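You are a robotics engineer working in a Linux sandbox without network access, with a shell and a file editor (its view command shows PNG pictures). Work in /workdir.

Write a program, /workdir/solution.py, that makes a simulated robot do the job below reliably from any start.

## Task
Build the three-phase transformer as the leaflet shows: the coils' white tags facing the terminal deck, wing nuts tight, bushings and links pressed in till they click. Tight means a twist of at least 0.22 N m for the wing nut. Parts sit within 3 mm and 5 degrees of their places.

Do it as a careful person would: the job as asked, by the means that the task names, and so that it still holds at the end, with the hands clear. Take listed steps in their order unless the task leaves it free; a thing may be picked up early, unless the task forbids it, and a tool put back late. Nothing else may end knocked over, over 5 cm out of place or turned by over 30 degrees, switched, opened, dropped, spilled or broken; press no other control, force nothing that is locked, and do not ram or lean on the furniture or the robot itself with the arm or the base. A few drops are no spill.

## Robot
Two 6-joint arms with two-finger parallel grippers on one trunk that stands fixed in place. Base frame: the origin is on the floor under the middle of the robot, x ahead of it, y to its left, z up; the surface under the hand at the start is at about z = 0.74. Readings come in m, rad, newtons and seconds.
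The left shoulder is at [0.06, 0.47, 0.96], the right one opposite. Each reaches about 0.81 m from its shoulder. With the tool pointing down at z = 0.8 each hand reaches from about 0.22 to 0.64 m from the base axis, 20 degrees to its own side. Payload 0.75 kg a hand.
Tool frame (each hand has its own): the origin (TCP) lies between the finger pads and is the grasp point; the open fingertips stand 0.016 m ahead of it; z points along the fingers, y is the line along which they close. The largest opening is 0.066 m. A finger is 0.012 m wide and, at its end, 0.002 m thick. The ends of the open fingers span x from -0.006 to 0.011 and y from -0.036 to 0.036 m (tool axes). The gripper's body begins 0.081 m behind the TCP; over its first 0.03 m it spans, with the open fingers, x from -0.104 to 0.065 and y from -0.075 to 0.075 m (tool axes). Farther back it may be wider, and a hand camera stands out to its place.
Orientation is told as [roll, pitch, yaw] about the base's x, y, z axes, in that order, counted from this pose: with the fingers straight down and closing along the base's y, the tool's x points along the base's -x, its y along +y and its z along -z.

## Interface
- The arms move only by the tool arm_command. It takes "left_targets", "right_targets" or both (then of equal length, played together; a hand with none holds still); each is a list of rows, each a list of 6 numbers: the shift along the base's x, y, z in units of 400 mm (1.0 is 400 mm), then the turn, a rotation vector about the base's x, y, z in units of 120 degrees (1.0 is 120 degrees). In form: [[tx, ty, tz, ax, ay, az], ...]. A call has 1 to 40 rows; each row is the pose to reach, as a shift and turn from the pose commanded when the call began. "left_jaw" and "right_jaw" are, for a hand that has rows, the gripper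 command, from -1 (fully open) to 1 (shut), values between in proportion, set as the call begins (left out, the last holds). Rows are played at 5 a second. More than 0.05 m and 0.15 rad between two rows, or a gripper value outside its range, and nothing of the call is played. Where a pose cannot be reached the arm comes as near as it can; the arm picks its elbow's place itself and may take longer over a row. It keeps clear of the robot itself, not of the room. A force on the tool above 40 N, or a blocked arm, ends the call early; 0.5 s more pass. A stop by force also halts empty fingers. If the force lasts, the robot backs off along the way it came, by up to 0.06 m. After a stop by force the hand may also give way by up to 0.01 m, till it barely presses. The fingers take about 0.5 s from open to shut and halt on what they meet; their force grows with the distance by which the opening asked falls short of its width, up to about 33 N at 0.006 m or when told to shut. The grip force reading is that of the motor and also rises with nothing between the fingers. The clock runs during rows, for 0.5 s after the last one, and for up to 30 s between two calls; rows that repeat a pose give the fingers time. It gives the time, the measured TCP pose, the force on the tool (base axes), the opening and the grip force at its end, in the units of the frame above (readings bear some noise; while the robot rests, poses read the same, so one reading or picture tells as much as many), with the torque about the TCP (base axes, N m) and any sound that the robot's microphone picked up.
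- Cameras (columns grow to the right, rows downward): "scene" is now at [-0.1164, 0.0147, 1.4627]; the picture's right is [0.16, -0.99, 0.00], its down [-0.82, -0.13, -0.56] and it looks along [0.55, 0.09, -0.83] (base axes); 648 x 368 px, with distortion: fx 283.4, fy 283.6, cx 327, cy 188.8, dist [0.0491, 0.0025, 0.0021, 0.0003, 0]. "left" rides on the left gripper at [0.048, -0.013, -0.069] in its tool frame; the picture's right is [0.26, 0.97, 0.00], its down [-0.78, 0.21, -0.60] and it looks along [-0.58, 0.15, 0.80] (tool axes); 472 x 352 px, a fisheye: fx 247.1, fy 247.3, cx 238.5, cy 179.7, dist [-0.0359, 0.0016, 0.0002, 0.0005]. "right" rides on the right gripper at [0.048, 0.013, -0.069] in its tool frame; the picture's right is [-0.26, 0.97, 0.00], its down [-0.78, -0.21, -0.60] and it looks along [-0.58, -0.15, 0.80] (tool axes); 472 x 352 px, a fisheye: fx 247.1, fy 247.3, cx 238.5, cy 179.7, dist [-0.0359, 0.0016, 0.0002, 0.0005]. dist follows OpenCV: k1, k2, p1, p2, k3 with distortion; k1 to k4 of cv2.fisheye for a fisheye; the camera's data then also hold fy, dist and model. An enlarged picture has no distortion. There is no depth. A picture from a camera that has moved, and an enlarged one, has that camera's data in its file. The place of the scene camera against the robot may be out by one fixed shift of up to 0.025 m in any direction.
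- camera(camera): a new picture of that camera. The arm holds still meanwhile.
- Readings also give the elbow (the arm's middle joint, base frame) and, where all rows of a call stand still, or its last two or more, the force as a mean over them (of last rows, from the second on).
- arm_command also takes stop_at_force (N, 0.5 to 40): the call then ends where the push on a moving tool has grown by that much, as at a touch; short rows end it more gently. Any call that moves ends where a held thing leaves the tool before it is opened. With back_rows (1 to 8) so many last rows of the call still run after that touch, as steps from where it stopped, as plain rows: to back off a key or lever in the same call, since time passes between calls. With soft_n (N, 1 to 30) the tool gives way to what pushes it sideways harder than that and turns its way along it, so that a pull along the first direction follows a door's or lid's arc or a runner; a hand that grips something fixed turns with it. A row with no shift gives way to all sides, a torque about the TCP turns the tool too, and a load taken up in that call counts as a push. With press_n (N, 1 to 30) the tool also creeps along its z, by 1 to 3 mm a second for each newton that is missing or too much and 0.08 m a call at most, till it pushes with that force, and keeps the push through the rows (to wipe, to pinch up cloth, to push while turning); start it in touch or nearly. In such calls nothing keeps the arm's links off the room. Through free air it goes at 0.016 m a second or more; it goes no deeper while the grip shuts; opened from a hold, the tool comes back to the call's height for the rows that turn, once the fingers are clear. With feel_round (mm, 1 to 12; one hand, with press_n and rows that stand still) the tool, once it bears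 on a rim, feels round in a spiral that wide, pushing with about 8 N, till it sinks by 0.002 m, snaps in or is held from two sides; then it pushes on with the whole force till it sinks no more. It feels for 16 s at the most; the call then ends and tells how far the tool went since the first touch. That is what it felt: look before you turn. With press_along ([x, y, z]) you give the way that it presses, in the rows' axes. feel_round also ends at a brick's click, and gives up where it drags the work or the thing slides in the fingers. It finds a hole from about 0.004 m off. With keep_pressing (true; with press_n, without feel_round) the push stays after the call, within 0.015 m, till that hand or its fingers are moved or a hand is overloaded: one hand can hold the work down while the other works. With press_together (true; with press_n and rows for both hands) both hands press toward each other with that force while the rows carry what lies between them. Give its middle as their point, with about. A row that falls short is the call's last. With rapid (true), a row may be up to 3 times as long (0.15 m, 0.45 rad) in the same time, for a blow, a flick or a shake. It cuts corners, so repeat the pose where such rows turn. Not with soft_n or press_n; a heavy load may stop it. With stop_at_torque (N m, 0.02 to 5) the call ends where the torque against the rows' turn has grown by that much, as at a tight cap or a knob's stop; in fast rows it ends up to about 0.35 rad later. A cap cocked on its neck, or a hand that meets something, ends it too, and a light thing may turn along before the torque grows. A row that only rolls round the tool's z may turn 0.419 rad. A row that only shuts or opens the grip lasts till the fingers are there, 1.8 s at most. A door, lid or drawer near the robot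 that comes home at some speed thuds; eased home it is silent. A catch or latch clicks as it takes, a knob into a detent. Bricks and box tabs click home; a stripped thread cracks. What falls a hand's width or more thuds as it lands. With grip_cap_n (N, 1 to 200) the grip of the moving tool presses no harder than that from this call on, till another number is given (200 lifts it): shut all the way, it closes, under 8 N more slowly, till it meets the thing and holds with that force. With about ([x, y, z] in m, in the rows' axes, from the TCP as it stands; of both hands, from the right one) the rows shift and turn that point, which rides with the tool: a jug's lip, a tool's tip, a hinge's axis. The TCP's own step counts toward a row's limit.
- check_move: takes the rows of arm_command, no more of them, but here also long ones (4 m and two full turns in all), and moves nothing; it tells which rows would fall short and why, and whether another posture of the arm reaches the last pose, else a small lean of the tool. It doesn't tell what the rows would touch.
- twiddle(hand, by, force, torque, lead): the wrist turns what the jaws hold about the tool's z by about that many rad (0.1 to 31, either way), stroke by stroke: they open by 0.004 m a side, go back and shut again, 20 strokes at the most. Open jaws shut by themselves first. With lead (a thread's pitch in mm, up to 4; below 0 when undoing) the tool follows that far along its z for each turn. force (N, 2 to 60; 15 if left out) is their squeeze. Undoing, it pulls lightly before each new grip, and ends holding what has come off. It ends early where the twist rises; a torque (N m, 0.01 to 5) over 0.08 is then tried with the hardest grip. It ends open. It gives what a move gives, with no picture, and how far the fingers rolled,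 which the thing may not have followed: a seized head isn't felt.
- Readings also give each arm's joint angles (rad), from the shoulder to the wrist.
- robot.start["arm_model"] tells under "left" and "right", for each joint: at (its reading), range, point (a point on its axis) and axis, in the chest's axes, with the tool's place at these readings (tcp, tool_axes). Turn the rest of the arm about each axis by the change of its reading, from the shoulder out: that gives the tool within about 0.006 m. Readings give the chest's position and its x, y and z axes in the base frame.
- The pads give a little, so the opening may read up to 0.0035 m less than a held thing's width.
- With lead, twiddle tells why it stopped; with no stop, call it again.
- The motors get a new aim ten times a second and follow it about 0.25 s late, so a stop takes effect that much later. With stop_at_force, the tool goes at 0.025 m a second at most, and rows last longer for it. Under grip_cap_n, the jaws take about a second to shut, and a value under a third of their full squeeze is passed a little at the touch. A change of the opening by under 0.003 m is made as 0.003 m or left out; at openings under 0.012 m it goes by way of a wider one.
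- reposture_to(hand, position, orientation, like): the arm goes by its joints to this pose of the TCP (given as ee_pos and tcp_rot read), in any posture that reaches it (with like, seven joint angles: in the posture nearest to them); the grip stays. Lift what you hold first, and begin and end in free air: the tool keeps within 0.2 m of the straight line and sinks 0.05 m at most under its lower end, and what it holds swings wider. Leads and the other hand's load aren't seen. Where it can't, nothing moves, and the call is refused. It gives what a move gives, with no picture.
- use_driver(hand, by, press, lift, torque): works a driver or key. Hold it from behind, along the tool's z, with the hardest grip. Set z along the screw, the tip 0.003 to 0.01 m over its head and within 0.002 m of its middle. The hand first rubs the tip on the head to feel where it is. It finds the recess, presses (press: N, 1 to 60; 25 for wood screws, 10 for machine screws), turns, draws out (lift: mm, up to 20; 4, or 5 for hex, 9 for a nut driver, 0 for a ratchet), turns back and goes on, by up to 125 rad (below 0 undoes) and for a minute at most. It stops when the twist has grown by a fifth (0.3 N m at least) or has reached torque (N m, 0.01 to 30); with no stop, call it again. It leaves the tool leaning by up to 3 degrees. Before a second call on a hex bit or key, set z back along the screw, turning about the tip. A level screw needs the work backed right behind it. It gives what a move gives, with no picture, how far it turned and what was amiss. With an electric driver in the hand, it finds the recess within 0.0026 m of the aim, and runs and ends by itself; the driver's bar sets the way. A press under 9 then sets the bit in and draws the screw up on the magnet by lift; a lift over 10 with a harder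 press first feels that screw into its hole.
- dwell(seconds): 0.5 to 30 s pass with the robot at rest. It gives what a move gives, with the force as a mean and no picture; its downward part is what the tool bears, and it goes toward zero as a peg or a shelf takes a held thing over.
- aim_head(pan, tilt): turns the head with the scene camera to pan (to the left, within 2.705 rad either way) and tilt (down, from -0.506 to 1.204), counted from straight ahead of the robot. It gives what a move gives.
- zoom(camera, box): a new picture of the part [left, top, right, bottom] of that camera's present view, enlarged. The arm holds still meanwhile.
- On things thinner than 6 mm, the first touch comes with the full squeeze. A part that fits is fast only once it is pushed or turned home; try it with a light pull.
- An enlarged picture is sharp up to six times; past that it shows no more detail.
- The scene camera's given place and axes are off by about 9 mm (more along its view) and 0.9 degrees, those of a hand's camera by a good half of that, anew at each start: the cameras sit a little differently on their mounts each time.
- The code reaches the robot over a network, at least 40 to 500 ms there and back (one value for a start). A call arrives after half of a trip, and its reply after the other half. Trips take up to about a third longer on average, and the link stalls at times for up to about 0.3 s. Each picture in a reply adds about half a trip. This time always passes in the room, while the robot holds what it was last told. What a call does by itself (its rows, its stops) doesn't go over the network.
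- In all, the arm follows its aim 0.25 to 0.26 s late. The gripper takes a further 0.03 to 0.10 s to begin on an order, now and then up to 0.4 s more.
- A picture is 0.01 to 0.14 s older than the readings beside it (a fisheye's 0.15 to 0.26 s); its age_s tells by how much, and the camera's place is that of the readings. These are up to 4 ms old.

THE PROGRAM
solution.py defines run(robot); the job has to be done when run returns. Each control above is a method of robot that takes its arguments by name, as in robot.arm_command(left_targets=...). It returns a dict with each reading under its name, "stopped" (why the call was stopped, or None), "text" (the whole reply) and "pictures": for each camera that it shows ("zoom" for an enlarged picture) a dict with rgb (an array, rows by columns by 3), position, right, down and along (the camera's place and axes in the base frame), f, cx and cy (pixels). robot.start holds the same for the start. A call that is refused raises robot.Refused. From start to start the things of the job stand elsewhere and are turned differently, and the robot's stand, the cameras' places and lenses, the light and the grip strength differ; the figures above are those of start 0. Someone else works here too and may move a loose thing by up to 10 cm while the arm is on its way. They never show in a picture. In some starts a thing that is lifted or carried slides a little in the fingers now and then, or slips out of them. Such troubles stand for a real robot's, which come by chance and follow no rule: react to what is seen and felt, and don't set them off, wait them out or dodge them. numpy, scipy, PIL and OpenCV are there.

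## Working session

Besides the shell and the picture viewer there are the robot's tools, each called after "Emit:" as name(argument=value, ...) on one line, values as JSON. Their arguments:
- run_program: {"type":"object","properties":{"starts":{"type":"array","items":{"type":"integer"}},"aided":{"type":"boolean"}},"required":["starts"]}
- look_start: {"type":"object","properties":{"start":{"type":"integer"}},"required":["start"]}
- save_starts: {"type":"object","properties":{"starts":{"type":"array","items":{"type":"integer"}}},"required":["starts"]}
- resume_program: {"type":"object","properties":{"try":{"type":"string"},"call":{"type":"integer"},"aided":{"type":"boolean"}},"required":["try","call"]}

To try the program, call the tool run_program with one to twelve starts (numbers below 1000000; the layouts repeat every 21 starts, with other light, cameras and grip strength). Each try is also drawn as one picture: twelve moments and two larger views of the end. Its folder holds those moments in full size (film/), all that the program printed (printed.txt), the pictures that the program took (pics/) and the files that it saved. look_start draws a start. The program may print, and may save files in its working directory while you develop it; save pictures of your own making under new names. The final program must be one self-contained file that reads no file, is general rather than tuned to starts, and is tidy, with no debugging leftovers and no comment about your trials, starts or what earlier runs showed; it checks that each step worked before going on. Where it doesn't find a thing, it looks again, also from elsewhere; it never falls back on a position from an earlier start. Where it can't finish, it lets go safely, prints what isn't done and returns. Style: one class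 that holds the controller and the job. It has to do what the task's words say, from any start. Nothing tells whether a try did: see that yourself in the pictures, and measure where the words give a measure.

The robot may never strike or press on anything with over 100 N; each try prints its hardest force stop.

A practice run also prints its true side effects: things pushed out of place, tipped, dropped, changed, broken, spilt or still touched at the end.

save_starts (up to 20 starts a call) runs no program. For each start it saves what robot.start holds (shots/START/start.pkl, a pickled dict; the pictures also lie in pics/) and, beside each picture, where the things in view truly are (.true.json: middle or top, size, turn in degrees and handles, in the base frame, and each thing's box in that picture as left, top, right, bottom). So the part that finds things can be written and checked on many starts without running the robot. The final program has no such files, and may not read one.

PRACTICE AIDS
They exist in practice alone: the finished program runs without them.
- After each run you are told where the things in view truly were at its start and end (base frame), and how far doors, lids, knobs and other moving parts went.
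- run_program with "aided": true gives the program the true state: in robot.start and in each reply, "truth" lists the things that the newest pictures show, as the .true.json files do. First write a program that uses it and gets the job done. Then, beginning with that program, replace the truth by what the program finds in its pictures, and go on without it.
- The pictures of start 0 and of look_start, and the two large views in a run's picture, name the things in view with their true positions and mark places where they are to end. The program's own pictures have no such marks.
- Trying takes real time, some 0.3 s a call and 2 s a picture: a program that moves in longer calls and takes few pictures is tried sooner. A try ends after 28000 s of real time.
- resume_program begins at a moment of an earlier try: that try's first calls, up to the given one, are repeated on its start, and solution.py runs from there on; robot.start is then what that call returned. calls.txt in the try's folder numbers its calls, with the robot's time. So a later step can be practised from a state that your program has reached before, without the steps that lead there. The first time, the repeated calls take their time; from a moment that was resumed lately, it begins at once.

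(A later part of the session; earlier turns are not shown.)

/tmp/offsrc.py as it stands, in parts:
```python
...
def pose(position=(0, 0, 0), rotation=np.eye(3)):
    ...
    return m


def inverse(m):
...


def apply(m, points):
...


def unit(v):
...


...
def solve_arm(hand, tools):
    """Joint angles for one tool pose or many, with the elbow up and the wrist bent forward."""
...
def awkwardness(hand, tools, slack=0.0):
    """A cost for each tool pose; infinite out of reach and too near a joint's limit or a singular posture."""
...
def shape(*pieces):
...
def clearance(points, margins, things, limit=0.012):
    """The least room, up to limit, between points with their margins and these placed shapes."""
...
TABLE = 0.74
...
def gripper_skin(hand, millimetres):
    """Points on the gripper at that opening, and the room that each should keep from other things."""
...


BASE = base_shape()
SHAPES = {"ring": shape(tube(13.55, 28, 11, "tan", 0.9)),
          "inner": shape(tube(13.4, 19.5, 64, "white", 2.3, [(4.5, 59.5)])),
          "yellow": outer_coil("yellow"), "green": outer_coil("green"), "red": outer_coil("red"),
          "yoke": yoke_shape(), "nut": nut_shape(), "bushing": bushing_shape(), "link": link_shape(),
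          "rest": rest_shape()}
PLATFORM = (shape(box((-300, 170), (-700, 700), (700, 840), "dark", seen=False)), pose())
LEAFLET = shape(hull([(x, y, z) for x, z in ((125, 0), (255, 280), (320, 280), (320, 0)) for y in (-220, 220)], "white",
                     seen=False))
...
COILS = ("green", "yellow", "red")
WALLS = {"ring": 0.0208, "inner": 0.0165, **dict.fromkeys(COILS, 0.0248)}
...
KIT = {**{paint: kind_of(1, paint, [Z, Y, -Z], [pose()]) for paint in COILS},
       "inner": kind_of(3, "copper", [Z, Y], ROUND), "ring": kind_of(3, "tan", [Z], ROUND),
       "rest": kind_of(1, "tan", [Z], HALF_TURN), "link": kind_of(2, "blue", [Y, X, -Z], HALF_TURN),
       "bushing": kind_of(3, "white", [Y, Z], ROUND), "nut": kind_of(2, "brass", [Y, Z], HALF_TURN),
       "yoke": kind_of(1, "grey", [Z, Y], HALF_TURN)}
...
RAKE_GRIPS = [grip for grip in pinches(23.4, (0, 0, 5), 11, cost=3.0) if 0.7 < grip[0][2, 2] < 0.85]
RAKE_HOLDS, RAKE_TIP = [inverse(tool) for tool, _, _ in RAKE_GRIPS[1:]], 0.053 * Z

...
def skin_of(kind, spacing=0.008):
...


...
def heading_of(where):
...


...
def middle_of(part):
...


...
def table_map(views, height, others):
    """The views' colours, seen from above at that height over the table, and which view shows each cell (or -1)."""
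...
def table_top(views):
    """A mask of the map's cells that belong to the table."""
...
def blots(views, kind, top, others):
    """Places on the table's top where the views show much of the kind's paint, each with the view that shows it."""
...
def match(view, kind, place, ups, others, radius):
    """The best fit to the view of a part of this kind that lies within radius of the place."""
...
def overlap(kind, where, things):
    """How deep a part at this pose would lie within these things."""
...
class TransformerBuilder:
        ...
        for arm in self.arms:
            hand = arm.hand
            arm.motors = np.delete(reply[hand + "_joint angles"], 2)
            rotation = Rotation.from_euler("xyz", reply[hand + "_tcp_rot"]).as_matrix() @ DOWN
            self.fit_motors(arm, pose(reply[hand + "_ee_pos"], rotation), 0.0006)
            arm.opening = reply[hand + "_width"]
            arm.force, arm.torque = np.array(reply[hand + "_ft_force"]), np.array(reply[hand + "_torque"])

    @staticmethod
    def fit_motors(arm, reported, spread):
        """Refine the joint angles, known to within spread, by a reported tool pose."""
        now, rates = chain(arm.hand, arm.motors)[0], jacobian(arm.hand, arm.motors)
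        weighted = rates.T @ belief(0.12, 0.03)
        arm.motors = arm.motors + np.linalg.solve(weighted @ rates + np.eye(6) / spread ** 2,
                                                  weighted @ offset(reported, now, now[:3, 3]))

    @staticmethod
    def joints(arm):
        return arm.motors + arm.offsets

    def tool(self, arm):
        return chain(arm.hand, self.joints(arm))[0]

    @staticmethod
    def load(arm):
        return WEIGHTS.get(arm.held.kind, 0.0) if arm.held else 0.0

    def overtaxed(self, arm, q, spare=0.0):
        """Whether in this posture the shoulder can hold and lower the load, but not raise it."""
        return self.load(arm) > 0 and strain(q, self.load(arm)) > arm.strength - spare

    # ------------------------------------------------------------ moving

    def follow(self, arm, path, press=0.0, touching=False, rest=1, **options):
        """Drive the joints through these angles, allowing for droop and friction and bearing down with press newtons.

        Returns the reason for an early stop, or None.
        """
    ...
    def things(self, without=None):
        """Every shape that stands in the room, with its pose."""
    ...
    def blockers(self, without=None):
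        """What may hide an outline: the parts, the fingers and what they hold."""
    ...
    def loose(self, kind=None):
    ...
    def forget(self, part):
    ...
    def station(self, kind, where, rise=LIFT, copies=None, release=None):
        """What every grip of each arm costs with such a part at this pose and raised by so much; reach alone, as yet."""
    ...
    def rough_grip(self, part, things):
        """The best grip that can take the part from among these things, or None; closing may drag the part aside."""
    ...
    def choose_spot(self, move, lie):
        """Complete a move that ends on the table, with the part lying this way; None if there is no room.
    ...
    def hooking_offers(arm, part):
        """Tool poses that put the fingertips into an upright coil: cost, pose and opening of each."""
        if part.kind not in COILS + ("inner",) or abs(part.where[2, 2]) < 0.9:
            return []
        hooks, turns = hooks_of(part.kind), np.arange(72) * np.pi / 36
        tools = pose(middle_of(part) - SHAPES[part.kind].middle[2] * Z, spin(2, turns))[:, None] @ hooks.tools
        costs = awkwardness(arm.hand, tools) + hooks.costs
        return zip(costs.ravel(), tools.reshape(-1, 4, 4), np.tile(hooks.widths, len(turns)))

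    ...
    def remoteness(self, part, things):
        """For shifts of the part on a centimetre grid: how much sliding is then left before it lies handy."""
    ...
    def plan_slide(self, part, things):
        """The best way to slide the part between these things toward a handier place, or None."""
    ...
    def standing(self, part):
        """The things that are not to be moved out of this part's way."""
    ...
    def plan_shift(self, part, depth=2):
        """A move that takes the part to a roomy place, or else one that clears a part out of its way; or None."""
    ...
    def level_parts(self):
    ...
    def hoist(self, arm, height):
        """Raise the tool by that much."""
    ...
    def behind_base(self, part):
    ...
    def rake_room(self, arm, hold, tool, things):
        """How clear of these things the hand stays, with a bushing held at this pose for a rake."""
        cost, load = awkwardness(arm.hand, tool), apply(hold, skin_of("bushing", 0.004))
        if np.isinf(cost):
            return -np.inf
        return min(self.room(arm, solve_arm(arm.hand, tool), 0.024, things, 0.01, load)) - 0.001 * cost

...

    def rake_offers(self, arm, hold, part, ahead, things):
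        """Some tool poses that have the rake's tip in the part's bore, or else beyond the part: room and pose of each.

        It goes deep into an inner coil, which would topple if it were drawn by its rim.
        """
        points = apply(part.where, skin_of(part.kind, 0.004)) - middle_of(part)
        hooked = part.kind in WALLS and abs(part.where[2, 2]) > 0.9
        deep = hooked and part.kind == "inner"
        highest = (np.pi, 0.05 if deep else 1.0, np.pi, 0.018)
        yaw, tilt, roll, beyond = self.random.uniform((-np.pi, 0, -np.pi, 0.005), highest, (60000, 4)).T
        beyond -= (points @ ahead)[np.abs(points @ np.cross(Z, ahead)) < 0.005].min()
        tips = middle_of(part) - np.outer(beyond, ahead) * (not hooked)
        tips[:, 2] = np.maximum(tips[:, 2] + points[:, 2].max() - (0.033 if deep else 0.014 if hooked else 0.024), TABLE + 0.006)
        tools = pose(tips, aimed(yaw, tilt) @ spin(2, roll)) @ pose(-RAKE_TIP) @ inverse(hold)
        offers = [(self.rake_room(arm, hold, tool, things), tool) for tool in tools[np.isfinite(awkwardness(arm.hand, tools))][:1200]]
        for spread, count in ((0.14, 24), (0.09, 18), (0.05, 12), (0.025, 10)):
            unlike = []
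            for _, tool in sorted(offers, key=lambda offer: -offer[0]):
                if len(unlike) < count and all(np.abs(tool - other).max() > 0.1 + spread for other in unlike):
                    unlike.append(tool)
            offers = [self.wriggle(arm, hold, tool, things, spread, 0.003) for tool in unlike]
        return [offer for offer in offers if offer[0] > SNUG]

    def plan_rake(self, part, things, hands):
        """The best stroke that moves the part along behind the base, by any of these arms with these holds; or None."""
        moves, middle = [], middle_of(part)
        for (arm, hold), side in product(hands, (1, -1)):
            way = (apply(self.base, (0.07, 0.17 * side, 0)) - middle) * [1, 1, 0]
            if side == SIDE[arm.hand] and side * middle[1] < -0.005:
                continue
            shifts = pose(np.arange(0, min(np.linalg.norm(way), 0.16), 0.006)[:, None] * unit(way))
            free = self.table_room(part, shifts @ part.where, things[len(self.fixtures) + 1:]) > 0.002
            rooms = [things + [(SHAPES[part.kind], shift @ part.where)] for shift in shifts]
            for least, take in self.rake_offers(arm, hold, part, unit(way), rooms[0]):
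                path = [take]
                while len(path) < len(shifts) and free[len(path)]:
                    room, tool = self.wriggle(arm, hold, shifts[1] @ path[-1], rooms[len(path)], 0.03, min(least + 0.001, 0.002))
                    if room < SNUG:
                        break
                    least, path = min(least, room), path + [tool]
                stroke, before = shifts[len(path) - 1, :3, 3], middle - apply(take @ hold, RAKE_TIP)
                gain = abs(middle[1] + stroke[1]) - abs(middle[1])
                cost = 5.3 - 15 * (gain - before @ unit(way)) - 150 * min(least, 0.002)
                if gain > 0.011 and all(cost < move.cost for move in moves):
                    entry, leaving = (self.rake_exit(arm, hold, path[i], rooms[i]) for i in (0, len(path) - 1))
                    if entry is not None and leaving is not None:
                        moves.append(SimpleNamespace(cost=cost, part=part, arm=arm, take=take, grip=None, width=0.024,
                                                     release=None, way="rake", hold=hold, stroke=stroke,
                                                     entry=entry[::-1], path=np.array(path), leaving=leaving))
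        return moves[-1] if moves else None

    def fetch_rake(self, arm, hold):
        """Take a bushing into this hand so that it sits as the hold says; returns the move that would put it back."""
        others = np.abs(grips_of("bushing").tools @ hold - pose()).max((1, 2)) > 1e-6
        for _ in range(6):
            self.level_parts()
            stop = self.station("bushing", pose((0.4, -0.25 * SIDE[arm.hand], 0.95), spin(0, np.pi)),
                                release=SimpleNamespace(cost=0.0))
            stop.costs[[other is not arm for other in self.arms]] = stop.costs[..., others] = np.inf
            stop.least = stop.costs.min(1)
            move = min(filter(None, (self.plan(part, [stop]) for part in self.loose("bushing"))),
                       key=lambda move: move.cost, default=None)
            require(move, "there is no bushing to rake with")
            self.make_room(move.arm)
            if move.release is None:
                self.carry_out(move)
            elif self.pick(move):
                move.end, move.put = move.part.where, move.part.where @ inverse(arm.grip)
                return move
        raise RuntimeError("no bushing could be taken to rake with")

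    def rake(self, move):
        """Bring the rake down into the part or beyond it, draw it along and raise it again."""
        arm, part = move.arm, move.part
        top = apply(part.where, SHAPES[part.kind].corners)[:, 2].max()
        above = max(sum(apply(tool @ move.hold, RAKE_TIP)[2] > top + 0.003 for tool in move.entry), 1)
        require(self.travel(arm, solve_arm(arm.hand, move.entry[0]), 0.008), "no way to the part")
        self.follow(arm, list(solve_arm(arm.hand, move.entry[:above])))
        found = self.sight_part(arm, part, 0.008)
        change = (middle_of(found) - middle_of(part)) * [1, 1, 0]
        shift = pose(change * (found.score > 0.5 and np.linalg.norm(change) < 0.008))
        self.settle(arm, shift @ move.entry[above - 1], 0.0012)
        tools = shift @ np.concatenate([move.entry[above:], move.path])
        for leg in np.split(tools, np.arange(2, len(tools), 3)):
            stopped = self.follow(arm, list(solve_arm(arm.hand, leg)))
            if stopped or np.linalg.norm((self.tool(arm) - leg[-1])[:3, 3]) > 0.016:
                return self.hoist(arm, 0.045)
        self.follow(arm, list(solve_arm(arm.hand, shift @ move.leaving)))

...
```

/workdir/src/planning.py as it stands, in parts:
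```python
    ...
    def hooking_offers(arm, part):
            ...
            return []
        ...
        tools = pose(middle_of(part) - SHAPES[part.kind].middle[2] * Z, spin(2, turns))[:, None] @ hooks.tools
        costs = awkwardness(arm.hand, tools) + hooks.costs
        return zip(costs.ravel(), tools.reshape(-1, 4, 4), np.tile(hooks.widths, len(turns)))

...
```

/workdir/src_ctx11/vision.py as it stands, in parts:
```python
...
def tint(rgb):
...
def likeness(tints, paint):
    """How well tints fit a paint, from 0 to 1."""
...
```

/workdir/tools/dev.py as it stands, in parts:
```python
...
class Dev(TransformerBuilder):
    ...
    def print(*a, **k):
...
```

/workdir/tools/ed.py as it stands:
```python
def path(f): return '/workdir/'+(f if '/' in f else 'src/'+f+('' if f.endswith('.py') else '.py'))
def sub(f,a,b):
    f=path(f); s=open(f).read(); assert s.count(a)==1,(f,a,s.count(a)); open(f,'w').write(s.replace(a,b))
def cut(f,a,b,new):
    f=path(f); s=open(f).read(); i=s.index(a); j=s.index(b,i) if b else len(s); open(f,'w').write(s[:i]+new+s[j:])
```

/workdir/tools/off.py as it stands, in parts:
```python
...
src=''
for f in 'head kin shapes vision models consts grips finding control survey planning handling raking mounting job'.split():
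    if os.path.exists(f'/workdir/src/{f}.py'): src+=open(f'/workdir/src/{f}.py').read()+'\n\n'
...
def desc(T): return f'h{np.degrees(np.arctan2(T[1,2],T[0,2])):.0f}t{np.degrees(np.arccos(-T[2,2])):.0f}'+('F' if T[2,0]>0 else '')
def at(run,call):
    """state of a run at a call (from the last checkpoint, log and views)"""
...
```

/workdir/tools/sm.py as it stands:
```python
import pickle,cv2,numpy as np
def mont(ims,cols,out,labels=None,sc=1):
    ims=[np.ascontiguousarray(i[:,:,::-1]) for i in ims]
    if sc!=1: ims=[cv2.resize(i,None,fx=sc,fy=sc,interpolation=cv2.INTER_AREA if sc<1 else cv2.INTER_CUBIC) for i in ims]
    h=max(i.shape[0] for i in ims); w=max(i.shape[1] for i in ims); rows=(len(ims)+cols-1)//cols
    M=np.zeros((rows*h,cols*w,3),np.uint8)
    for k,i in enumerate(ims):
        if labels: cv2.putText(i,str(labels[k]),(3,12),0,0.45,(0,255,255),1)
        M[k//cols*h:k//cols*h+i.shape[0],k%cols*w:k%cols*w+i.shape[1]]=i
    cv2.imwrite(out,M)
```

```bash
cd /workdir/tools; grep -v "glide\|shut" ../runs/035_start14/say.txt | cut -c1-130 | grep -A12 "MOVE red" | head -16;  grep "rake\|RAKE\|part red" ../runs/035_start0/say.txt | cut -c1-120 | head -24; python vw.py 035_start14 33,34 4 0.8
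```

```text
[79 v31 223s] MOVE red right slide rake 2.7 [640. -66. 768.] h15t39F [   4. -156.   -0.] w24
[82 v32 262s]    part bushing 0.66/149 [-0.8  2.6  0.7] [-0.9 -1.2  0.1]
[84 v33 264s]    part bushing 0.54/145 [ 0.1 -0.5  0. ] [-0.2 -0.3  0.1]
[88 v34 269s]    load False 0.44 8 [ 0. -0.  0.] [0. 0. 0.]
[88 v34 269s] TROUBLE red: the part does not sit right in the fingers
[88 v34 269s]   put away, strength 12.2
[90 v35 275s]    load True 0.53 8 [-0.7 -0.2 -1.2] [0.4 0.4 0.4]
[95 v36 282s]    part bushing 0.65/148 [-0.1  0.1 -0.3] [ 0.3  0.  -0.5]
[106 v44 293s] SURVEY missing []
[106 v44 293s] MOVE red right slide rake 2.7 [640. -66. 768.] h59t42F [   4. -156.   -0.] w24
[109 v45 334s]    part bushing 0.64/141 [-0.2  0.9 -0.2] [ 0. -0.  0.]
[111 v46 336s]    part bushing 0.60/136 [-0.1 -0.6 -0.3] [-0.2  0.  -0.2]
[115 v47 342s]    load True 0.62 4 [-0.5  0.2 -0.8] [ 0.2 -0.   0.2]
[118 v49 353s]    load True 0.61 4 [0.4 0.3 0.6] [-0.8  1.6 -0.6]
[118 v49 353s]   RAKE red 2.7 [639. -64. 768.] h24t34F h99t3 [   5. -156.   -0.]
[119 v49 370s]        rake [65. 15. 77.] err [-2.7 -1.1 -5.4] [  2. -16.  -7.] F [-7. -5.  1.] w 22.7
[58 v25 119s] MOVE red right slide rake 2.9 [641. -18. 768.] h38t46 [  -4. -144.   -0.] w24
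[86 v35 203s]   RAKE red 3.1 [640. -19. 768.] h36t47 h126t12 [  -3. -144.   -0.]
[87 v35 226s]        rake [74. 67. 77.] err [ 2.4 -4.4 -0.9] [-6.  6. -3.] F [ 0. -1.  2.] w 22.8
[88 v35 228s]        rake [74. 67. 63.] err [-1.4  2.6 -0.6] [-0. -3.  0.] F [ 0. -1.  0.] w 22.8
[89 v36 228s]    part red 0.65/112 [-1.5  0.3 -2.3] [-0.9  0.4  0. ]
[90 v36 230s]        rake [72. 67. 63.] err [-0.7  1.2 -1.7] [-1.  3.  3.] F [-1.  0. -0.] w 22.8
[91 v36 231s]        rake [72. 67. 63.] err [-1.5 -0.5 -3. ] [-2.  6. -2.] F [ 8.  7. -3.] w 22.8
[92 v36 232s]        rake [72. 67. 63.] err [0.9 0.5 2.7] [ 3. -5. -1.] F [ 5.  4. -3.] w 22.8
[93 v36 234s]        rake [72. 67. 49.] err [1.1 0.2 2.5] [ 1. -6.  2.] F [1. 0. 1.] w 22.8
[96 v38 236s]        rake [72. 61. 42.] err [ 0.6 -1.  -0.6] [ 2.  4. -3.] F [-6. -6. -0.] w 22.8
[97 v38 237s]        rake [72. 43. 42.] err [-3.9  6.8  4.1] [ 7. -7. 16.] F [ 7.  8. -2.] w 22.8
[100 v40 240s]        rake [72. 25. 42.] err [-0.7  5.   3.3] [ 4. -5. -1.] F [6. 8. 0.] w 22.8
[101 v40 241s]        rake [71.  7. 42.] err [0.5 2.3 3.7] [ 8. -4.  3.] F [4. 6. 0.] w 22.8
[104 v42 243s]        rake [ 71. -11.  42.] err [  5.6 -11.9  -6.9] [ -8.   9. -13.] F [-1. -1.  0.] w 22.8
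[105 v42 245s]        rake [ 71. -29.  42.] err [-2.8 -3.8 -6.5] [-18.  11.   0.] F [ 7.  5. -2.] w 22.8
[108 v44 247s]        rake [ 70. -47.  42.] err [-1.3  3.5  2.1] [ 7.  1. -2.] F [-5. -4.  1.] w 22.8
[109 v44 249s]        rake [ 70. -65.  42.] err [ 1.3 -1.2  0.1] [ 3. -2. -6.] F [-5. -4.  1.] w 22.8
[112 v46 251s]        rake [ 70. -77.  42.] err [ 0.1  0.3 -0.8] [3. 1. 7.] F [-3. -2.  1.] w 22.8
[113 v46 253s]        rake [ 70. -77.  77.] err [-0.6 -1.8 -2.4] [-7.  4. -4.] F [ 2.  1. -3.] w 22.8
[116 v48 260s]   RAKE red 4.6 [637. -88. 769.] h62t43 h-144t3 [ -1. -72.  -0.]
[117 v48 276s]        rake [71. 45. 69.] err [ 0.1 -1.   0.7] [-2.  2. -7.] F [-7. -4. -1.] w 22.8
[118 v48 277s]        rake [71. 45. 62.] err [-0.4  0.9 -2.7] [ 1. -0.  6.] F [-4. -3.  1.] w 22.8
[119 v49 277s]    part red 0.69/135 [ 0.1  2.4 -1.1] [1.1 0.1 0.2]
[120 v49 279s]        rake [71. 47. 62.] err [1.8 0.2 4.1] [ 2. -6. -4.] F [-8. -4.  0.] w 22.8
```

View /workdir/v/t0.png

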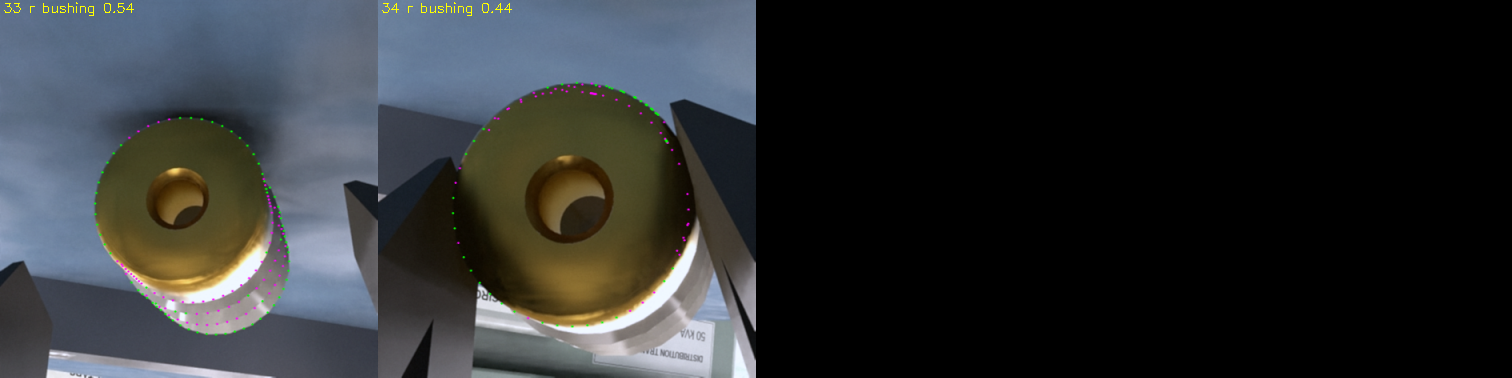

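```bash
cd /workdir/tools; cat > t_.py <<'EOF'
from off import *
V=pickle.load(open('/workdir/runs/035_start19/views.pkl','rb'))
for v in (69,70,74,75,77):
    r=V[v]; T=r['tools'][0]; pts,mar=gripper_skin('left',24); P=apply(T,pts)
    g=np.array([clearance(p[None],np.zeros(1),[(BASE,r['base'])],0.012) for p in P])
    o=np.argsort(g)[:40:13]
    load=apply(T@r['held'][0][1],skin_of('bushing',0.004)); inn=min((p for p in r['parts'] if p['kind']=='inner'),key=lambda p:abs(p['where'][0,3]-0.65))
    print(v,r['n'],desc(T),[(round(g[i]*1000,1),(pts[i]*1000).round().tolist(),(apply(inverse(r['base']),P[i])*1000).round().tolist()) for i in o[:3]],'load-part',round(clearance(load,np.zeros(len(load)),[(SHAPES['inner'],inn['where'])])*1000,1),'hand-part',round(clearance(P,np.zeros(len(P)),[(SHAPES['inner'],inn['where'])])*1000,1))
EOF
timeout 500 python t_.py 2>&1 | cut -c1-400
```

```text
69 209 h-24t77 [(np.float64(3.7), [0.0, 17.0, -53.0], [8.0, 82.0, 102.0]), (np.float64(6.2), [21.0, 18.0, -60.0], [-1.0, 87.0, 84.0]), (np.float64(7.5), [24.0, 19.0, -40.0], [16.0, 80.0, 76.0])] load-part 10.9 hand-part 12.0
70 214 h-23t75 [(np.float64(3.2), [0.0, 17.0, -53.0], [8.0, 82.0, 91.0]), (np.float64(5.1), [-2.0, 17.0, -48.0], [13.0, 79.0, 92.0]), (np.float64(6.9), [2.0, -17.0, -48.0], [-1.0, 48.0, 88.0])] load-part 4.3 hand-part 12.0
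74 224 h-25t66 [(np.float64(4.1), [9.0, 17.0, -53.0], [11.0, 80.0, 112.0]), (np.float64(7.3), [21.0, 18.0, -44.0], [16.0, 80.0, 97.0]), (np.float64(9.4), [-11.0, -37.0, -34.0], [8.0, 19.0, 115.0])] load-part 12.0 hand-part 12.0
75 228 h-24t68 [(np.float64(3.1), [-6.0, 18.0, -62.0], [8.0, 82.0, 106.0]), (np.float64(6.0), [2.0, 18.0, -70.0], [-1.0, 87.0, 102.0]), (np.float64(6.8), [21.0, -18.0, -60.0], [-13.0, 55.0, 78.0])] load-part 1.6 hand-part 12.0
77 232 h-5t64 [(np.float64(1.0), [65.0, -10.0, -86.0], [-62.0, 71.0, 32.0]), (np.float64(3.9), [-21.0, 17.0, -50.0], [9.0, 81.0, 95.0]), (np.float64(4.8), [24.0, -19.0, -42.0], [-7.0, 52.0, 48.0])] load-part -2.6 hand-part 5.8
```

```bash
cd /workdir/tools; cat > e_.py <<'EOF'
from ed import *
sub('planning','''        """Tool poses that put the fingertips into an upright coil: cost, pose and opening of each."""
        if part.kind not in COILS + ("inner",) or''','''        """Tool poses that put the fingertips into an upright outer coil: cost, pose and opening of each."""
        if part.kind not in COILS or''')
sub('raking','''awkwardness(arm.hand, tool), apply(hold, skin_of("bushing", 0.004))
        if np.isinf(cost):
            return -np.inf
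''','''awkwardness(arm.hand, tool), np.vstack([apply(hold, skin_of("bushing", 0.004)), GULLET])
        if np.isinf(cost):
            return -np.inf
''')
sub('grips','''RAKE_HOLDS, RAKE_TIP =''','''GULLET = np.array(list(product((-0.01, 0.0, 0.01), (-0.008, 0.0, 0.008), np.arange(-0.08, 0.0, 0.008))))
RAKE_HOLDS, RAKE_TIP =''')
cut('raking','    def rake_offers','        tools = pose(tips','''    @staticmethod
    def rake_spots(part, ahead):
        """Places for the rake's tip from which it takes the part along, and how far the rake may lean there.

        It goes deep into an inner coil, which would topple if it were drawn by its rim.
        """
        middle, points = middle_of(part), apply(part.where, skin_of(part.kind, 0.002))
        hooked, top = part.kind in WALLS and abs(part.where[2, 2]) > 0.9, points[:, 2].max()
        middle[2] = max(top - (0.024 if not hooked else 0.033 if part.kind == "inner" else 0.014), TABLE + 0.006)
        if hooked:
            return middle[None], 0.05 if part.kind == "inner" else 1.0
        spots = middle + np.array([aside * np.cross(Z, ahead) - beyond * ahead
                                   for aside, beyond in product(np.arange(-2, 3) * 0.003, np.arange(-3, 34) * 0.002)])
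        now, later = (np.linalg.norm((at[:, None] - points)[..., :2], axis=-1).min(1) for at in (spots, spots + 0.012 * ahead))
        return spots[(now > 0.004) & (later < 0.002)], 1.0

    def rake_offers(self, arm, hold, part, ahead, things):
        """Some tool poses that have the rake's tip in the part's bore, or else beyond the part: room and pose of each."""
        spots, lean = self.rake_spots(part, ahead)
        yaw, tilt, roll = self.random.uniform((-np.pi, 0, -np.pi), (np.pi, lean, np.pi), (60000, 3)).T
        tips = self.random.choice(spots, len(yaw))
''')
sub('raking','''                cost = 5.3 - 15 * (gain - before @ unit(way)) - 150 * min(least, 0.002)
''','''                cost = 5.3 - 15 * (gain - before @ unit(way)) - 200 * min(least, 0.002) + 0.3 * (hold[0, 2] < 0)
''')
sub('raking','''            stop.costs[[other is not arm for other in self.arms]] = stop.costs[..., others] = np.inf
''','''            stop.costs += 20 * others
            stop.costs[[other is not arm for other in self.arms]] = np.inf
''')
cut('raking','        tools = shift @ np.concatenate','        self.follow(arm, list(solve_arm(arm.hand, shift @ move.leaving)))','''        for leg in [*move.entry[above:, None], *np.split(move.path, np.arange(1, len(move.path), 3))]:
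            stopped = self.follow(arm, list(solve_arm(arm.hand, shift @ leg)))
            if stopped or arm.force[2] > 6 or np.linalg.norm((self.tool(arm) - shift @ leg[-1])[:3, 3]) > 0.016:
                return self.hoist(arm, 0.045)
''')
EOF
python e_.py; cat > t_.py <<'EOF'
from off import *
import sys
def state(run,v):
    s=at('032_start11',58); V=pickle.load(open(f'/workdir/runs/{run}/views.pkl','rb'))[v]
    s.base=V['base']; s.fixtures=[PLATFORM,(LEAFLET,s.base)]
    s.parts=[SimpleNamespace(kind=p['kind'],where=p['where'],perch=None,seat=None) for p in V['parts']]
    s.level_parts(); return s
for run,v,kind in [[('034_start11',26,'nut')]*3,[('035_start19',31,'inner'),('034_start19',26,'inner'),('034_start19',67,'inner'),('035_start19',68,'inner')]][int(sys.argv[1])]:
    s=state(run,v); s.random=np.random.default_rng()
    p=[p for p in s.loose(kind) if s.behind_base(p)][0]
    t=time.time(); m=s.plan_shift(p)
    if not m: print('none',time.time()-t); continue
    h=getattr(m,'hold',pose())
    print(getattr(m,'way','lift'),m.part.kind,(middle_of(m.part)*1000).round(),m.arm.hand,f'{m.cost:.1f}',desc(m.take),desc(m.take@h),(apply(inverse(s.base)@m.take@h,RAKE_TIP)*1000).round(),None if m.stroke is None else (m.stroke*1000).round(),f'{s.rake_room(m.arm,h,m.take,s.things(p))*1000:.1f}',f'{time.time()-t:.0f}s',flush=True)
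EOF
(timeout 570 python t_.py 0 > /tmp/a.txt 2>&1 &  timeout 570 python t_.py 1 > /tmp/b.txt 2>&1; wait); cat /tmp/a.txt /tmp/b.txt | cut -c1-200
```

```text
rake nut [622.  43. 748.] left 4.3 h-51t37F h-115t31 [58. 12.  6.] [ 14. 125.  -0.] -2.2 106s
rake nut [622.  43. 748.] left 4.3 h-51t41F h-123t41 [57.  8.  6.] [ 14. 125.  -0.] -1.9 102s
rake nut [622.  43. 748.] left 4.5 h-55t38F h-120t29 [57.  8.  6.] [ 14. 125.  -0.] -3.0 100s
lift inner [649.  20. 772.] left 5.8 h-57t67F h-57t67F [106.  36.  45.] None 1.7 76s
lift inner [649.  20. 772.] left 5.7 h-53t58 h-53t58 [113.  36.  44.] None 2.7 73s
rake inner [645. -17. 760.] left 5.7 h-31t43F h-98t45 [64. 59. 15.] [ -0. -42.  -0.] 4.1 110s
lift inner [653.  45. 760.] left 4.5 h-58t65 h-58t65 [93. 56. 23.] None 5.5 96s
```

```bash
cd /workdir/tools; cat > t2_.py <<'EOF'
from off import *
import off
def state(run,v):
    s=at('032_start11',58); V=pickle.load(open(f'/workdir/runs/{run}/views.pkl','rb'))[v]
    s.base=V['base']; s.fixtures=[PLATFORM,(LEAFLET,s.base)]
    s.parts=[SimpleNamespace(kind=p['kind'],where=p['where'],perch=None,seat=None) for p in V['parts']]
    s.level_parts(); return s
s=state('035_start19',31); p=[p for p in s.loose('inner') if s.behind_base(p)][0]; th=s.things(p)
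off.SNUG=-0.02
for arm in s.arms:
    for h in RAKE_HOLDS:
        o=sorted(s.rake_offers(arm,h,p,Y,th+[(SHAPES['inner'],p.where)]),key=lambda o:-o[0])
        print(arm.hand,round(np.degrees(np.arctan2(h[2,0],h[2,2]))),[(round(r*1000,1),desc(T),desc(T@h),round(s.rake_room(arm,h,T,th)*1000,1)) for r,T in o[:3]],flush=True)
off.SNUG=-0.0035
m=s.plan_rake(p,th,list(product(s.arms,RAKE_HOLDS))); print(m and (m.cost,m.stroke))
m=s.rough_grip(p,th); print(m.cost,m.width,m.aside,desc(m.take),apply(m.take,(0.0025,0,0.016))-middle_of(p))
EOF
timeout 500 python t2_.py 2>&1 | cut -c1-300
```

```text
left -45 [(np.float64(-3.6), 'h-37t47', 'h-106t5', np.float64(-3.6)), (np.float64(-4.1), 'h-58t50', 'h-57t5', np.float64(-3.9))]
left 45 [(np.float64(-4.3), 'h-53t53F', 'h-92t10F', np.float64(-4.2)), (np.float64(-4.6), 'h-16t51F', 'h-22t6F', np.float64(-4.6)), (np.float64(-5.3), 'h-38t44F', 'h-126t12', np.float64(-4.9))]
left 35 []
right -45 []
right 45 []
right 35 []
None
6.0077789769662635 0.017360244 0.0 h-62t64 [0.004 0.011 0.028]
```

```bash
cd /workdir/tools; cat > e_.py <<'EOF'
from ed import *
sub('planning','''into an upright outer coil: cost, pose and opening of each."""
        if part.kind not in COILS or''','''into an upright coil: cost, pose and opening of each; an inner one may topple."""
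        if part.kind not in COILS + ("inner",) or''')
sub('planning','costs = awkwardness(arm.hand, tools) + hooks.costs','costs = awkwardness(arm.hand, tools) + hooks.costs + 3 * (part.kind == "inner")')
EOF
python e_.py; grep -v "glide\|shut" ../runs/033_start15/say.txt | cut -c1-150 | awk -F'[][ ]' '$2>=465 && $2<=570' | head -50
```

```text
[465 v132 922s] INSPECT green True 0.73 [ 0.2 -0.4 -0.8] [ 0.1  0.3 -1.8] []
[466 v133 922s] INSPECT yellow True 0.8 [ 0.4 -0.5 -0.5] [-0.1  0.5  1.3] []
[467 v134 922s] INSPECT red True 0.8 [0.1 0.2 1. ] [ 0.1  0.1 -1.4] []
[467 v134 922s] MOVE yoke right slide tow 2.6 [ 650. -422.  751.] h-80t5F [-57.  57.   0.] w24 gain 0.14
[470 v135 936s]    part yoke 0.86/148 [-0.2  0.7 -2.6] [-0.6  0.3 -0.1]
[472 v136 938s]    part yoke 0.88/139 [ 0.  -0.  -0.5] [0.2 0.1 0.1]
[476 v136 944s]        push 0.0 [ 0. -0. -3.] [-3. -1. -0.] F [-6. -1.  5.] w 23.8
[480 v136 949s]        push 0.0 [-26.9  28.4  -2.6] [-4. -4.  8.] F [10.  1. -1.] w 23.8
[484 v136 954s]        push 0.0 [-50.1  51.8  -2.4] [-2. -2.  3.] F [8. 0. 0.] w 23.8
[492 v137 964s]    part yoke 0.85/178 [-1.   0.1  0.4] [ 0.7 -0.6  0.4]
[492 v137 964s] MOVE yoke right rough 3.0 [ 592. -363.  751.] h-20t28 h-140t28 [ 400. -560.  740.] w26 a0 M12.0/12.2
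[495 v138 974s]    part yoke 0.71/191 [-0.1 -1.9 -2. ] [0.3 0.4 0.1]
[497 v139 977s]    part yoke 0.69/178 [ 0.4 -0.4 -0.7] [ 0.1 -0.   0.1]
[500 v139 981s]    robot: arm_command ['stopped in row 3 (right hand): the held thing left the tool; the commanded pose is now the measured one'] stop
[500 v139 981s] TROUBLE yoke: the part slipped out of the fingers
[511 v147 990s] SURVEY missing []
[511 v147 990s] TROUBLE yoke: no part is within reach
[519 v155 990s] SURVEY missing []
[519 v155 990s] TROUBLE yoke: no part is within reach
[527 v163 990s] SURVEY missing []
[527 v163 990s] TROUBLE yoke: no part is within reach
[535 v171 990s] SURVEY missing []
[535 v171 990s] GAVE UP yoke dev: enough tries
[535 v171 990s] MOVE bushing right seat d0 L0 2.6 [ 419. -264.  753.] h-166t36F h-29t55 [508. -78. 762.] w26 a0 M9.1/12.2
[538 v172 1026s]    part bushing 0.69/252 [ 0.1  0.2 -3.1] [-0.4  1.6  1. ]
[540 v173 1028s]    part bushing 0.63/231 [-0.1  0.1  0.6] [-0.1  0.3  0. ]
[544 v174 1033s]    load True 0.55 4 [ 0.4  0.1 -1.3] [-0.5 -0.   0.7]
[547 v175 1041s]    load True 0.53 8 [ 0.1  0.1 -0.2] [ 0.2  0.  -0.3]
[548 v176 1041s]    seat 0.59/199 [-0.9 -0.4 -0.1] [ 0.2  0.5 -0.2]
[550 v176 1044s]     press from 11.2
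[551 v176 1046s]        push 3 [-0.4  0.8  7.8] [12.  6. -1.] F [2. 2. 0.] w 24.6
[553 v176 1047s]     press True to 6.6
[553 v176 1047s]     press from 6.6
[554 v176 1049s]        push 4 [-0.1  0.7  6. ] [20. 10. -5.] F [-1. -3.  2.] w 24.6
[555 v176 1050s]        push 7 [-0.4  0.8  4.1] [17.  5. -4.] F [ 1. -1.  2.] w 24.6
[556 v176 1051s]        push 10 [-0.   0.7  1.3] [20. 13.  2.] F [1. 2. 5.] w 24.6
[557 v176 1052s]        push 13 [0.3 0.9 1.1] [20. 12.  4.] F [-2. -3. 11.] w 24.6
[558 v176 1054s]        push 16 [0.7 1.4 0.7] [16.  9. 12.] F [-0.  1. 16.] w 24.6
[559 v176 1055s]    robot: arm_command ['heard: snap'] 
[559 v176 1055s]        push 19 [ 0.7  1.1 -0.1] [16. 10. 11.] F [-3. -3. 20.] w 24.6
[561 v176 1057s]     press True to 0.0
[565 v177 1068s] INSPECT bushing True 0.6 [-0.2  0.   0.2] [0.1 0.9 0. ] []
[565 v177 1068s] MOVE bushing right seat d0 L0 2.7 [ 334. -160.  753.] h125t37F h1t55 [507. -10. 762.] w26 a0 M7.3/12.2
[568 v178 1075s]    part bushing 0.72/249 [-0.7 -1.9 -1.9] [ 3.1  0.8 -1.2]
[570 v179 1077s]    part bushing 0.63/234 [-0.3 -0.1  0.2] [0.1 0.  0. ]
```

```bash
cd /workdir/tools; cat > t_.py <<'EOF'
from off import *
s=at('033_start15',535); s.level_parts()
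y=s.loose('yoke')[0]; print(middle_of(y),y.where[:3,:3].round(2))
for p in s.loose(): print(p.kind,(middle_of(p)*1000).round(),round(np.degrees(heading_of(p.where))))
for th,name in ((s.things(y),'all'),(s.standing(y),'standing')):
    g=s.rough_grip(y,th); print(name,'grip',g and (g.cost,desc(g.take),g.width), g and s.choose_spot(g,y.where) is not None)
    m=s.plan_slide(y,th); print(name,'slide',m and (m.way,m.cost,m.gain,m.stroke))
st=s.station('yoke',y.where); print(st.least.min(1))
left=s.remoteness(y,s.standing(y)); print((left[22:41:2,24:43:2]*100).round())
EOF
timeout 500 python t_.py 2>&1 | cut -c1-200; python ov.py 033_start15 139,144 2 1.0
```

```text
[0.942 0.568 0.752] [[ 0.87  0.    0.49]
 [ 0.49 -0.   -0.87]
 [-0.    1.   -0.  ]]
link [ 397. -124.  747.] 123
link [ 367. -384.  747.] -72
bushing [ 334. -160.  753.] 14
bushing [ 564. -460.  753.] 92
bushing [ 419. -264.  753.] 104
nut [ 576. -262.  748.] -64
nut [ 652. -113.  748.] 114
rest [ 460. -430.  753.] 91
yoke [942. 568. 752.] 29
all grip None None
all slide None
standing grip None None
standing slide None
[inf inf]
[[181. 300. 301. 302. 303. 305. 307. 309. 311. 314.]
 [183. 312. 313. 314. 315. 316. 318. 321. 323. 326.]
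 [185. 324. 325. 326. 327. 328. 330. 332. 335. 337.]
 [187. 336. 336. 337. 339. 340. 342. 344. 346. 349.]
 [189. 348. 348. 349. 351. 352. 354. 356. 358. 361.]
 [191. 360. 360. 361. 363. 364. 366. 368. 370. 372.]
 [193. 372. 372. 373. 374. 376. 378. 380. 382. 384.]
 [195. 384. 384. 385. 386. 388. 389. 391. 394. 396.]
 [197. 396. 396. 397. 398. 400. 401. 403. 405. 408.]
 [199. 399. 408. 409. 410. 412. 413. 415. 417. 419.]]
```

View /workdir/v/t0.png

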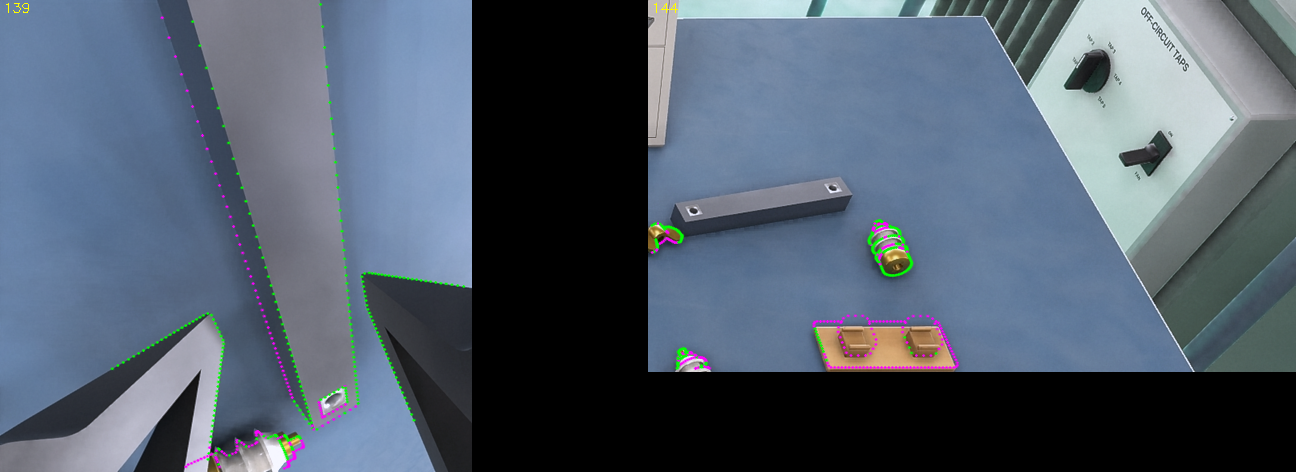

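```bash
cd /workdir/tools; grep -n "def make_view" -A16 ../src/vision.py; grep -n "def table_gains" -A8 ../src/vision.py; grep -n "def likeness" -A8 ../src/*.py; grep -n "^PAINTS\|^TINT" -A4 ../src/*.py | cut -c1-200; cat > t_.py <<'EOF'
from off import *
s=at('033_start15',535); V=pickle.load(open('/workdir/runs/033_start15/views.pkl','rb'))
def view_of(r):
    rgb=cv2.imdecode(r['rgb'],1); return SimpleNamespace(rgb=(rgb/255).astype(np.float32),where=r['where'],f=r['f'],centre=r['centre'],size=np.array(rgb.shape[1::-1]),blurred={})
views=[view_of(r) for r in V[140:148]]
s.forget(s.loose('yoke')[0])
others = s.blockers() + [(*f, 0.0) for f in s.fixtures]
for place,view in blots(views,'yoke',s.top,others)[:14]:
    m=match(view,'yoke',place,[Z],others,0.041); m2=match(view,'yoke',middle_of(m),[Z],others,0.012)
    print(place.round(3),[v is view for v in views].index(True),round(m.merit,2),middle_of(m),round(m2.merit,2),round(overlap('yoke',m2.where,others)*1000,1))
colours, source = table_map(views, 0.0126, others)
alike=likeness(tint(colours), KIT['yoke'].paint) * (source >= 0) * s.top
im=np.vstack([np.clip(colours,0,1),np.dstack([alike]*3),np.dstack([s.top*0.5]*3)])
cv2.imwrite('/workdir/v/t0.png',(im[...,::-1]*255).astype(np.uint8))
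EOF
timeout 500 python t_.py 2>&1 | cut -c1-200
```

```text
52:def make_view(picture, where, gains):
53-    rgb = (picture["rgb"] / 255.0 * gains).astype(np.float32)
54-    return SimpleNamespace(rgb=rgb, where=where, f=picture["f"], centre=np.array([picture["cx"], picture["cy"]]) - 0.5,
55-                           size=np.array(rgb.shape[1::-1]), blurred={})
56-
57-
58-def smoothed(view, sigma):
59-    if sigma not in view.blurred:
60-        view.blurred[sigma] = cv2.GaussianBlur(view.rgb, (0, 0), sigma)
61-    return view.blurred[sigma]
62-
63-
64-def project(view, points):
65-    local = apply(inverse(view.where), points)
66-    depth = np.maximum(local[..., 2:], 1e-3)
67-    return local[..., :2] / depth * view.f + view.centre, depth[..., 0]
68-
41:def table_gains(rgb):
42-    """Colour gains that give the table its usual colour."""
43-    pixels = rgb.reshape(-1, 3) + 1.0
44-    red, green, blue = pixels.T
45-    table = pixels[(blue > red * 1.1) & (blue < red * 2.1) & (green > red * 1.02) & (green < blue)]
46-    if len(table) < 500:
47-        return np.ones(3)
48-    gains = TABLE_COLOUR / np.median(table / table.mean(1, keepdims=True), 0)
49-    return gains / gains.mean()
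../src/vision.py:18:def likeness(tints, paint):
../src/vision.py-19-    """How well tints fit a paint, from 0 to 1."""
../src/vision.py-20-    wanted, spread = TINT_TABLE[paint, :2], TINT_TABLE[paint, 2]
../src/vision.py-21-    share = np.clip((tints * wanted).sum(-1) / ((wanted ** 2).sum(-1) + 1e-6), TINT_TABLE[paint, 3], 1.25)
../src/vision.py-22-    return np.exp(-0.5 * ((tints - share[..., None] * wanted) ** 2).sum(-1) / spread ** 2)
../src/vision.py-23-
../src/vision.py-24-
../src/vision.py-25-def camera_pose(picture):
../src/vision.py-26-    left, _, right = np.linalg.svd(np.array([picture["right"], picture["down"], picture["along"]]).T)
../src/shapes.py:6:PAINTS = ["grey", "steel", "white", "brown", "maroon", "blue", "brass", "tan", "copper", "yellow", "green", "red",
../src/shapes.py-7-          "dark", "table"]
../src/shapes.py-8-
../src/shapes.py-9-
../src/shapes.py-10-def edge_rows(a, b, normals, into, paints, sharp, step):
--
../src/vision.py:5:TINTS = {"grey": (-0.01, -0.09, 0.1, 0.3), "steel": (0.0, -0.04, 0.12, 0.3), "white": (0.02, 0.02, 0.1, 0.0),
../src/vision.py-6-         "brown": (0.37, 0.3, 0.12, 0.55), "maroon": (0.63, 0.31, 0.15, 0.55), "blue": (-0.26, -0.57, 0.09, 0.8),
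../src/vision.py-7-         "brass": (0.21, 0.5, 0.12, 0.55), "tan": (0.15, 0.33, 0.09, 0.6), "copper": (0.48, 0.5, 0.12, 0.55),
../src/vision.py-8-         "yellow": (0.2, 0.66, 0.12, 0.55), "green": (-0.64, 0.06, 0.14, 0.55), "red": (0.71, 0.31, 0.13, 0.55),
../src/vision.py-9-         "dark": (0.04, 0.02, 0.14, 0.55), "table": (-0.13, -0.25, 0.05, 0.75)}
../src/vision.py:10:TINT_TABLE = np.array([TINTS[p] for p in PAINTS], np.float32)
../src/vision.py-11-
../src/vision.py-12-
../src/vision.py-13-def tint(rgb):
../src/vision.py-14-    top = rgb.max(-1) + 0.04
[0.866 0.6  ] 7 0.42 [0.918 0.567 0.751] 0.4 -1.0
[0.78  0.716] 7 0.3 [0.852 0.717 0.751] 0.36 -1.0
[0.814 0.7  ] 7 0.29 [0.859 0.717 0.75 ] 0.34 -1.0
[0.858 0.556] 7 0.43 [0.93  0.567 0.751] 0.4 -1.0
[ 0.534 -0.672] 4 0.18 [ 0.582 -0.724  0.75 ] 0.23 -1.0
[0.756 0.528] 7 0.34 [0.802 0.532 0.75 ] 0.34 -1.0
[0.734 0.526] 7 0.31 [0.789 0.532 0.75 ] 0.32 -1.0
[0.79  0.554] 7 0.29 [0.857 0.601 0.751] 0.34 -1.0
[0.672 0.526] 7 0.26 [0.73  0.531 0.751] 0.27 -1.0
[ 0.618 -0.426] 4 0.49 [ 0.617 -0.383  0.751] 0.63 -1.0
[ 0.592 -0.29 ] 5 0.48 [ 0.604 -0.324  0.751] 0.48 -0.4
[0.898 0.384] 7 0.61 [0.915 0.411 0.751] 0.62 -1.0
[0.898 0.412] 7 0.64 [0.916 0.414 0.75 ] 0.61 -1.0
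[0.644 0.758] 7 0.24 [0.699 0.826 0.75 ] 0.24 -1.0
```

View /workdir/v/t0.png

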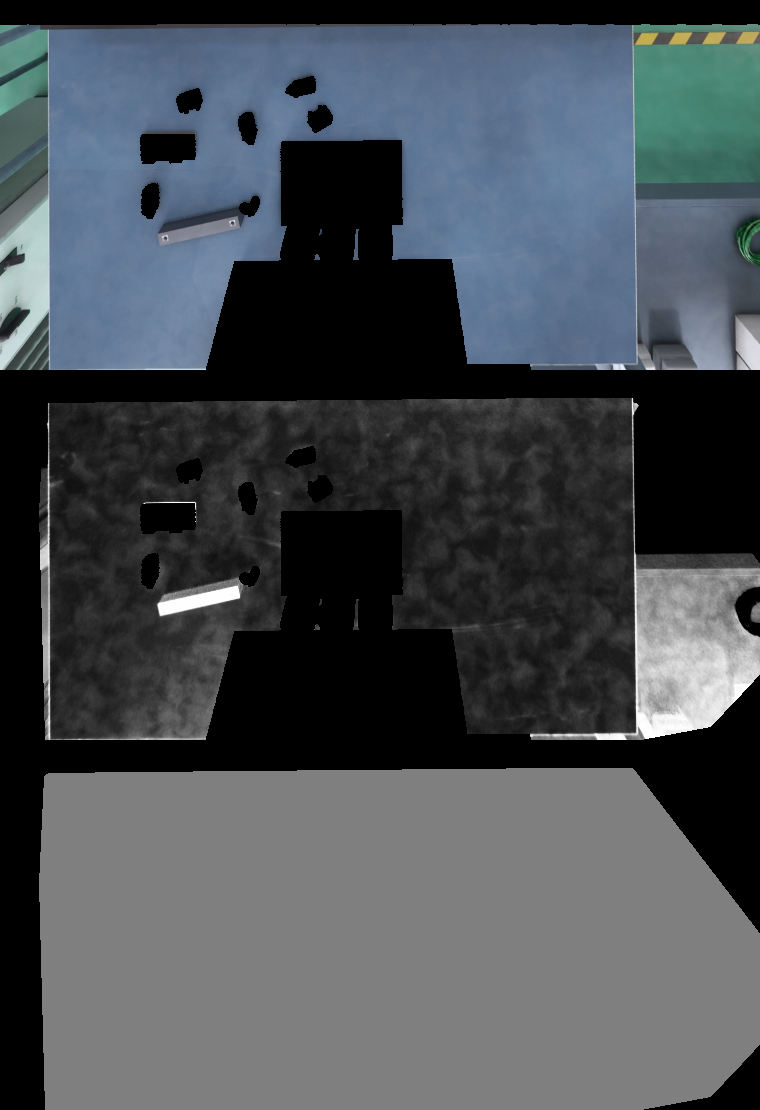

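```bash
cd /workdir/tools; cat > t_.py <<'EOF'
from off import *
import glob
def view_of(r):
    rgb=cv2.imdecode(r['rgb'],1); return SimpleNamespace(rgb=(rgb/255).astype(np.float32),where=r['where'],f=r['f'],centre=r['centre'],size=np.array(rgb.shape[1::-1]),blurred={})
seen={}
for d in sorted(glob.glob('/workdir/runs/0[23]*_start*/views.pkl'),reverse=True):
    k=int(d.split('start')[1].split('/')[0])
    if k in seen: continue
    V=pickle.load(open(d,'rb')); c=''.join(v['camera'][0] for v in V[:60]); i=c.find('s'*9)
    if i<0 or 'l' not in c[:i]: continue
    seen[k]=[{a:b for a,b in v.items() if a!='fits'} for v in V[i+1:i+10]]
pickle.dump(seen,open('/workdir/v/surveys.pkl','wb')); print(sorted(seen))
EOF
timeout 500 python t_.py 2>&1 | cut -c1-200; cat > tt.py <<'EOF'
from off import *
def view_of(r):
    rgb=cv2.imdecode(r['rgb'],1); return SimpleNamespace(rgb=(rgb/255).astype(np.float32),where=r['where'],f=r['f'],centre=r['centre'],size=np.array(rgb.shape[1::-1]),blurred={})
S=pickle.load(open('/workdir/v/surveys.pkl','rb')); ims=[]; labs=[]
for k in sorted(S):
    views=[view_of(r) for r in S[k][:8]]; top=table_top(views); col=np.ascontiguousarray((np.clip(table_map(views,0.0,())[0],0,1)*255).astype(np.uint8))
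    cv2.drawContours(col,cv2.findContours(top,cv2.RETR_EXTERNAL,cv2.CHAIN_APPROX_SIMPLE)[0],-1,(255,0,0),3); ims.append(col); labs.append(str(k))
mont(ims,4,'../v/t0.png',labs,0.48)
EOF
timeout 500 python tt.py
```

```text
[0, 1, 2, 3, 4, 5, 6, 7, 8, 9, 10, 11, 12, 13, 14, 15, 16, 17, 18, 19, 20, 21, 25, 27]
```

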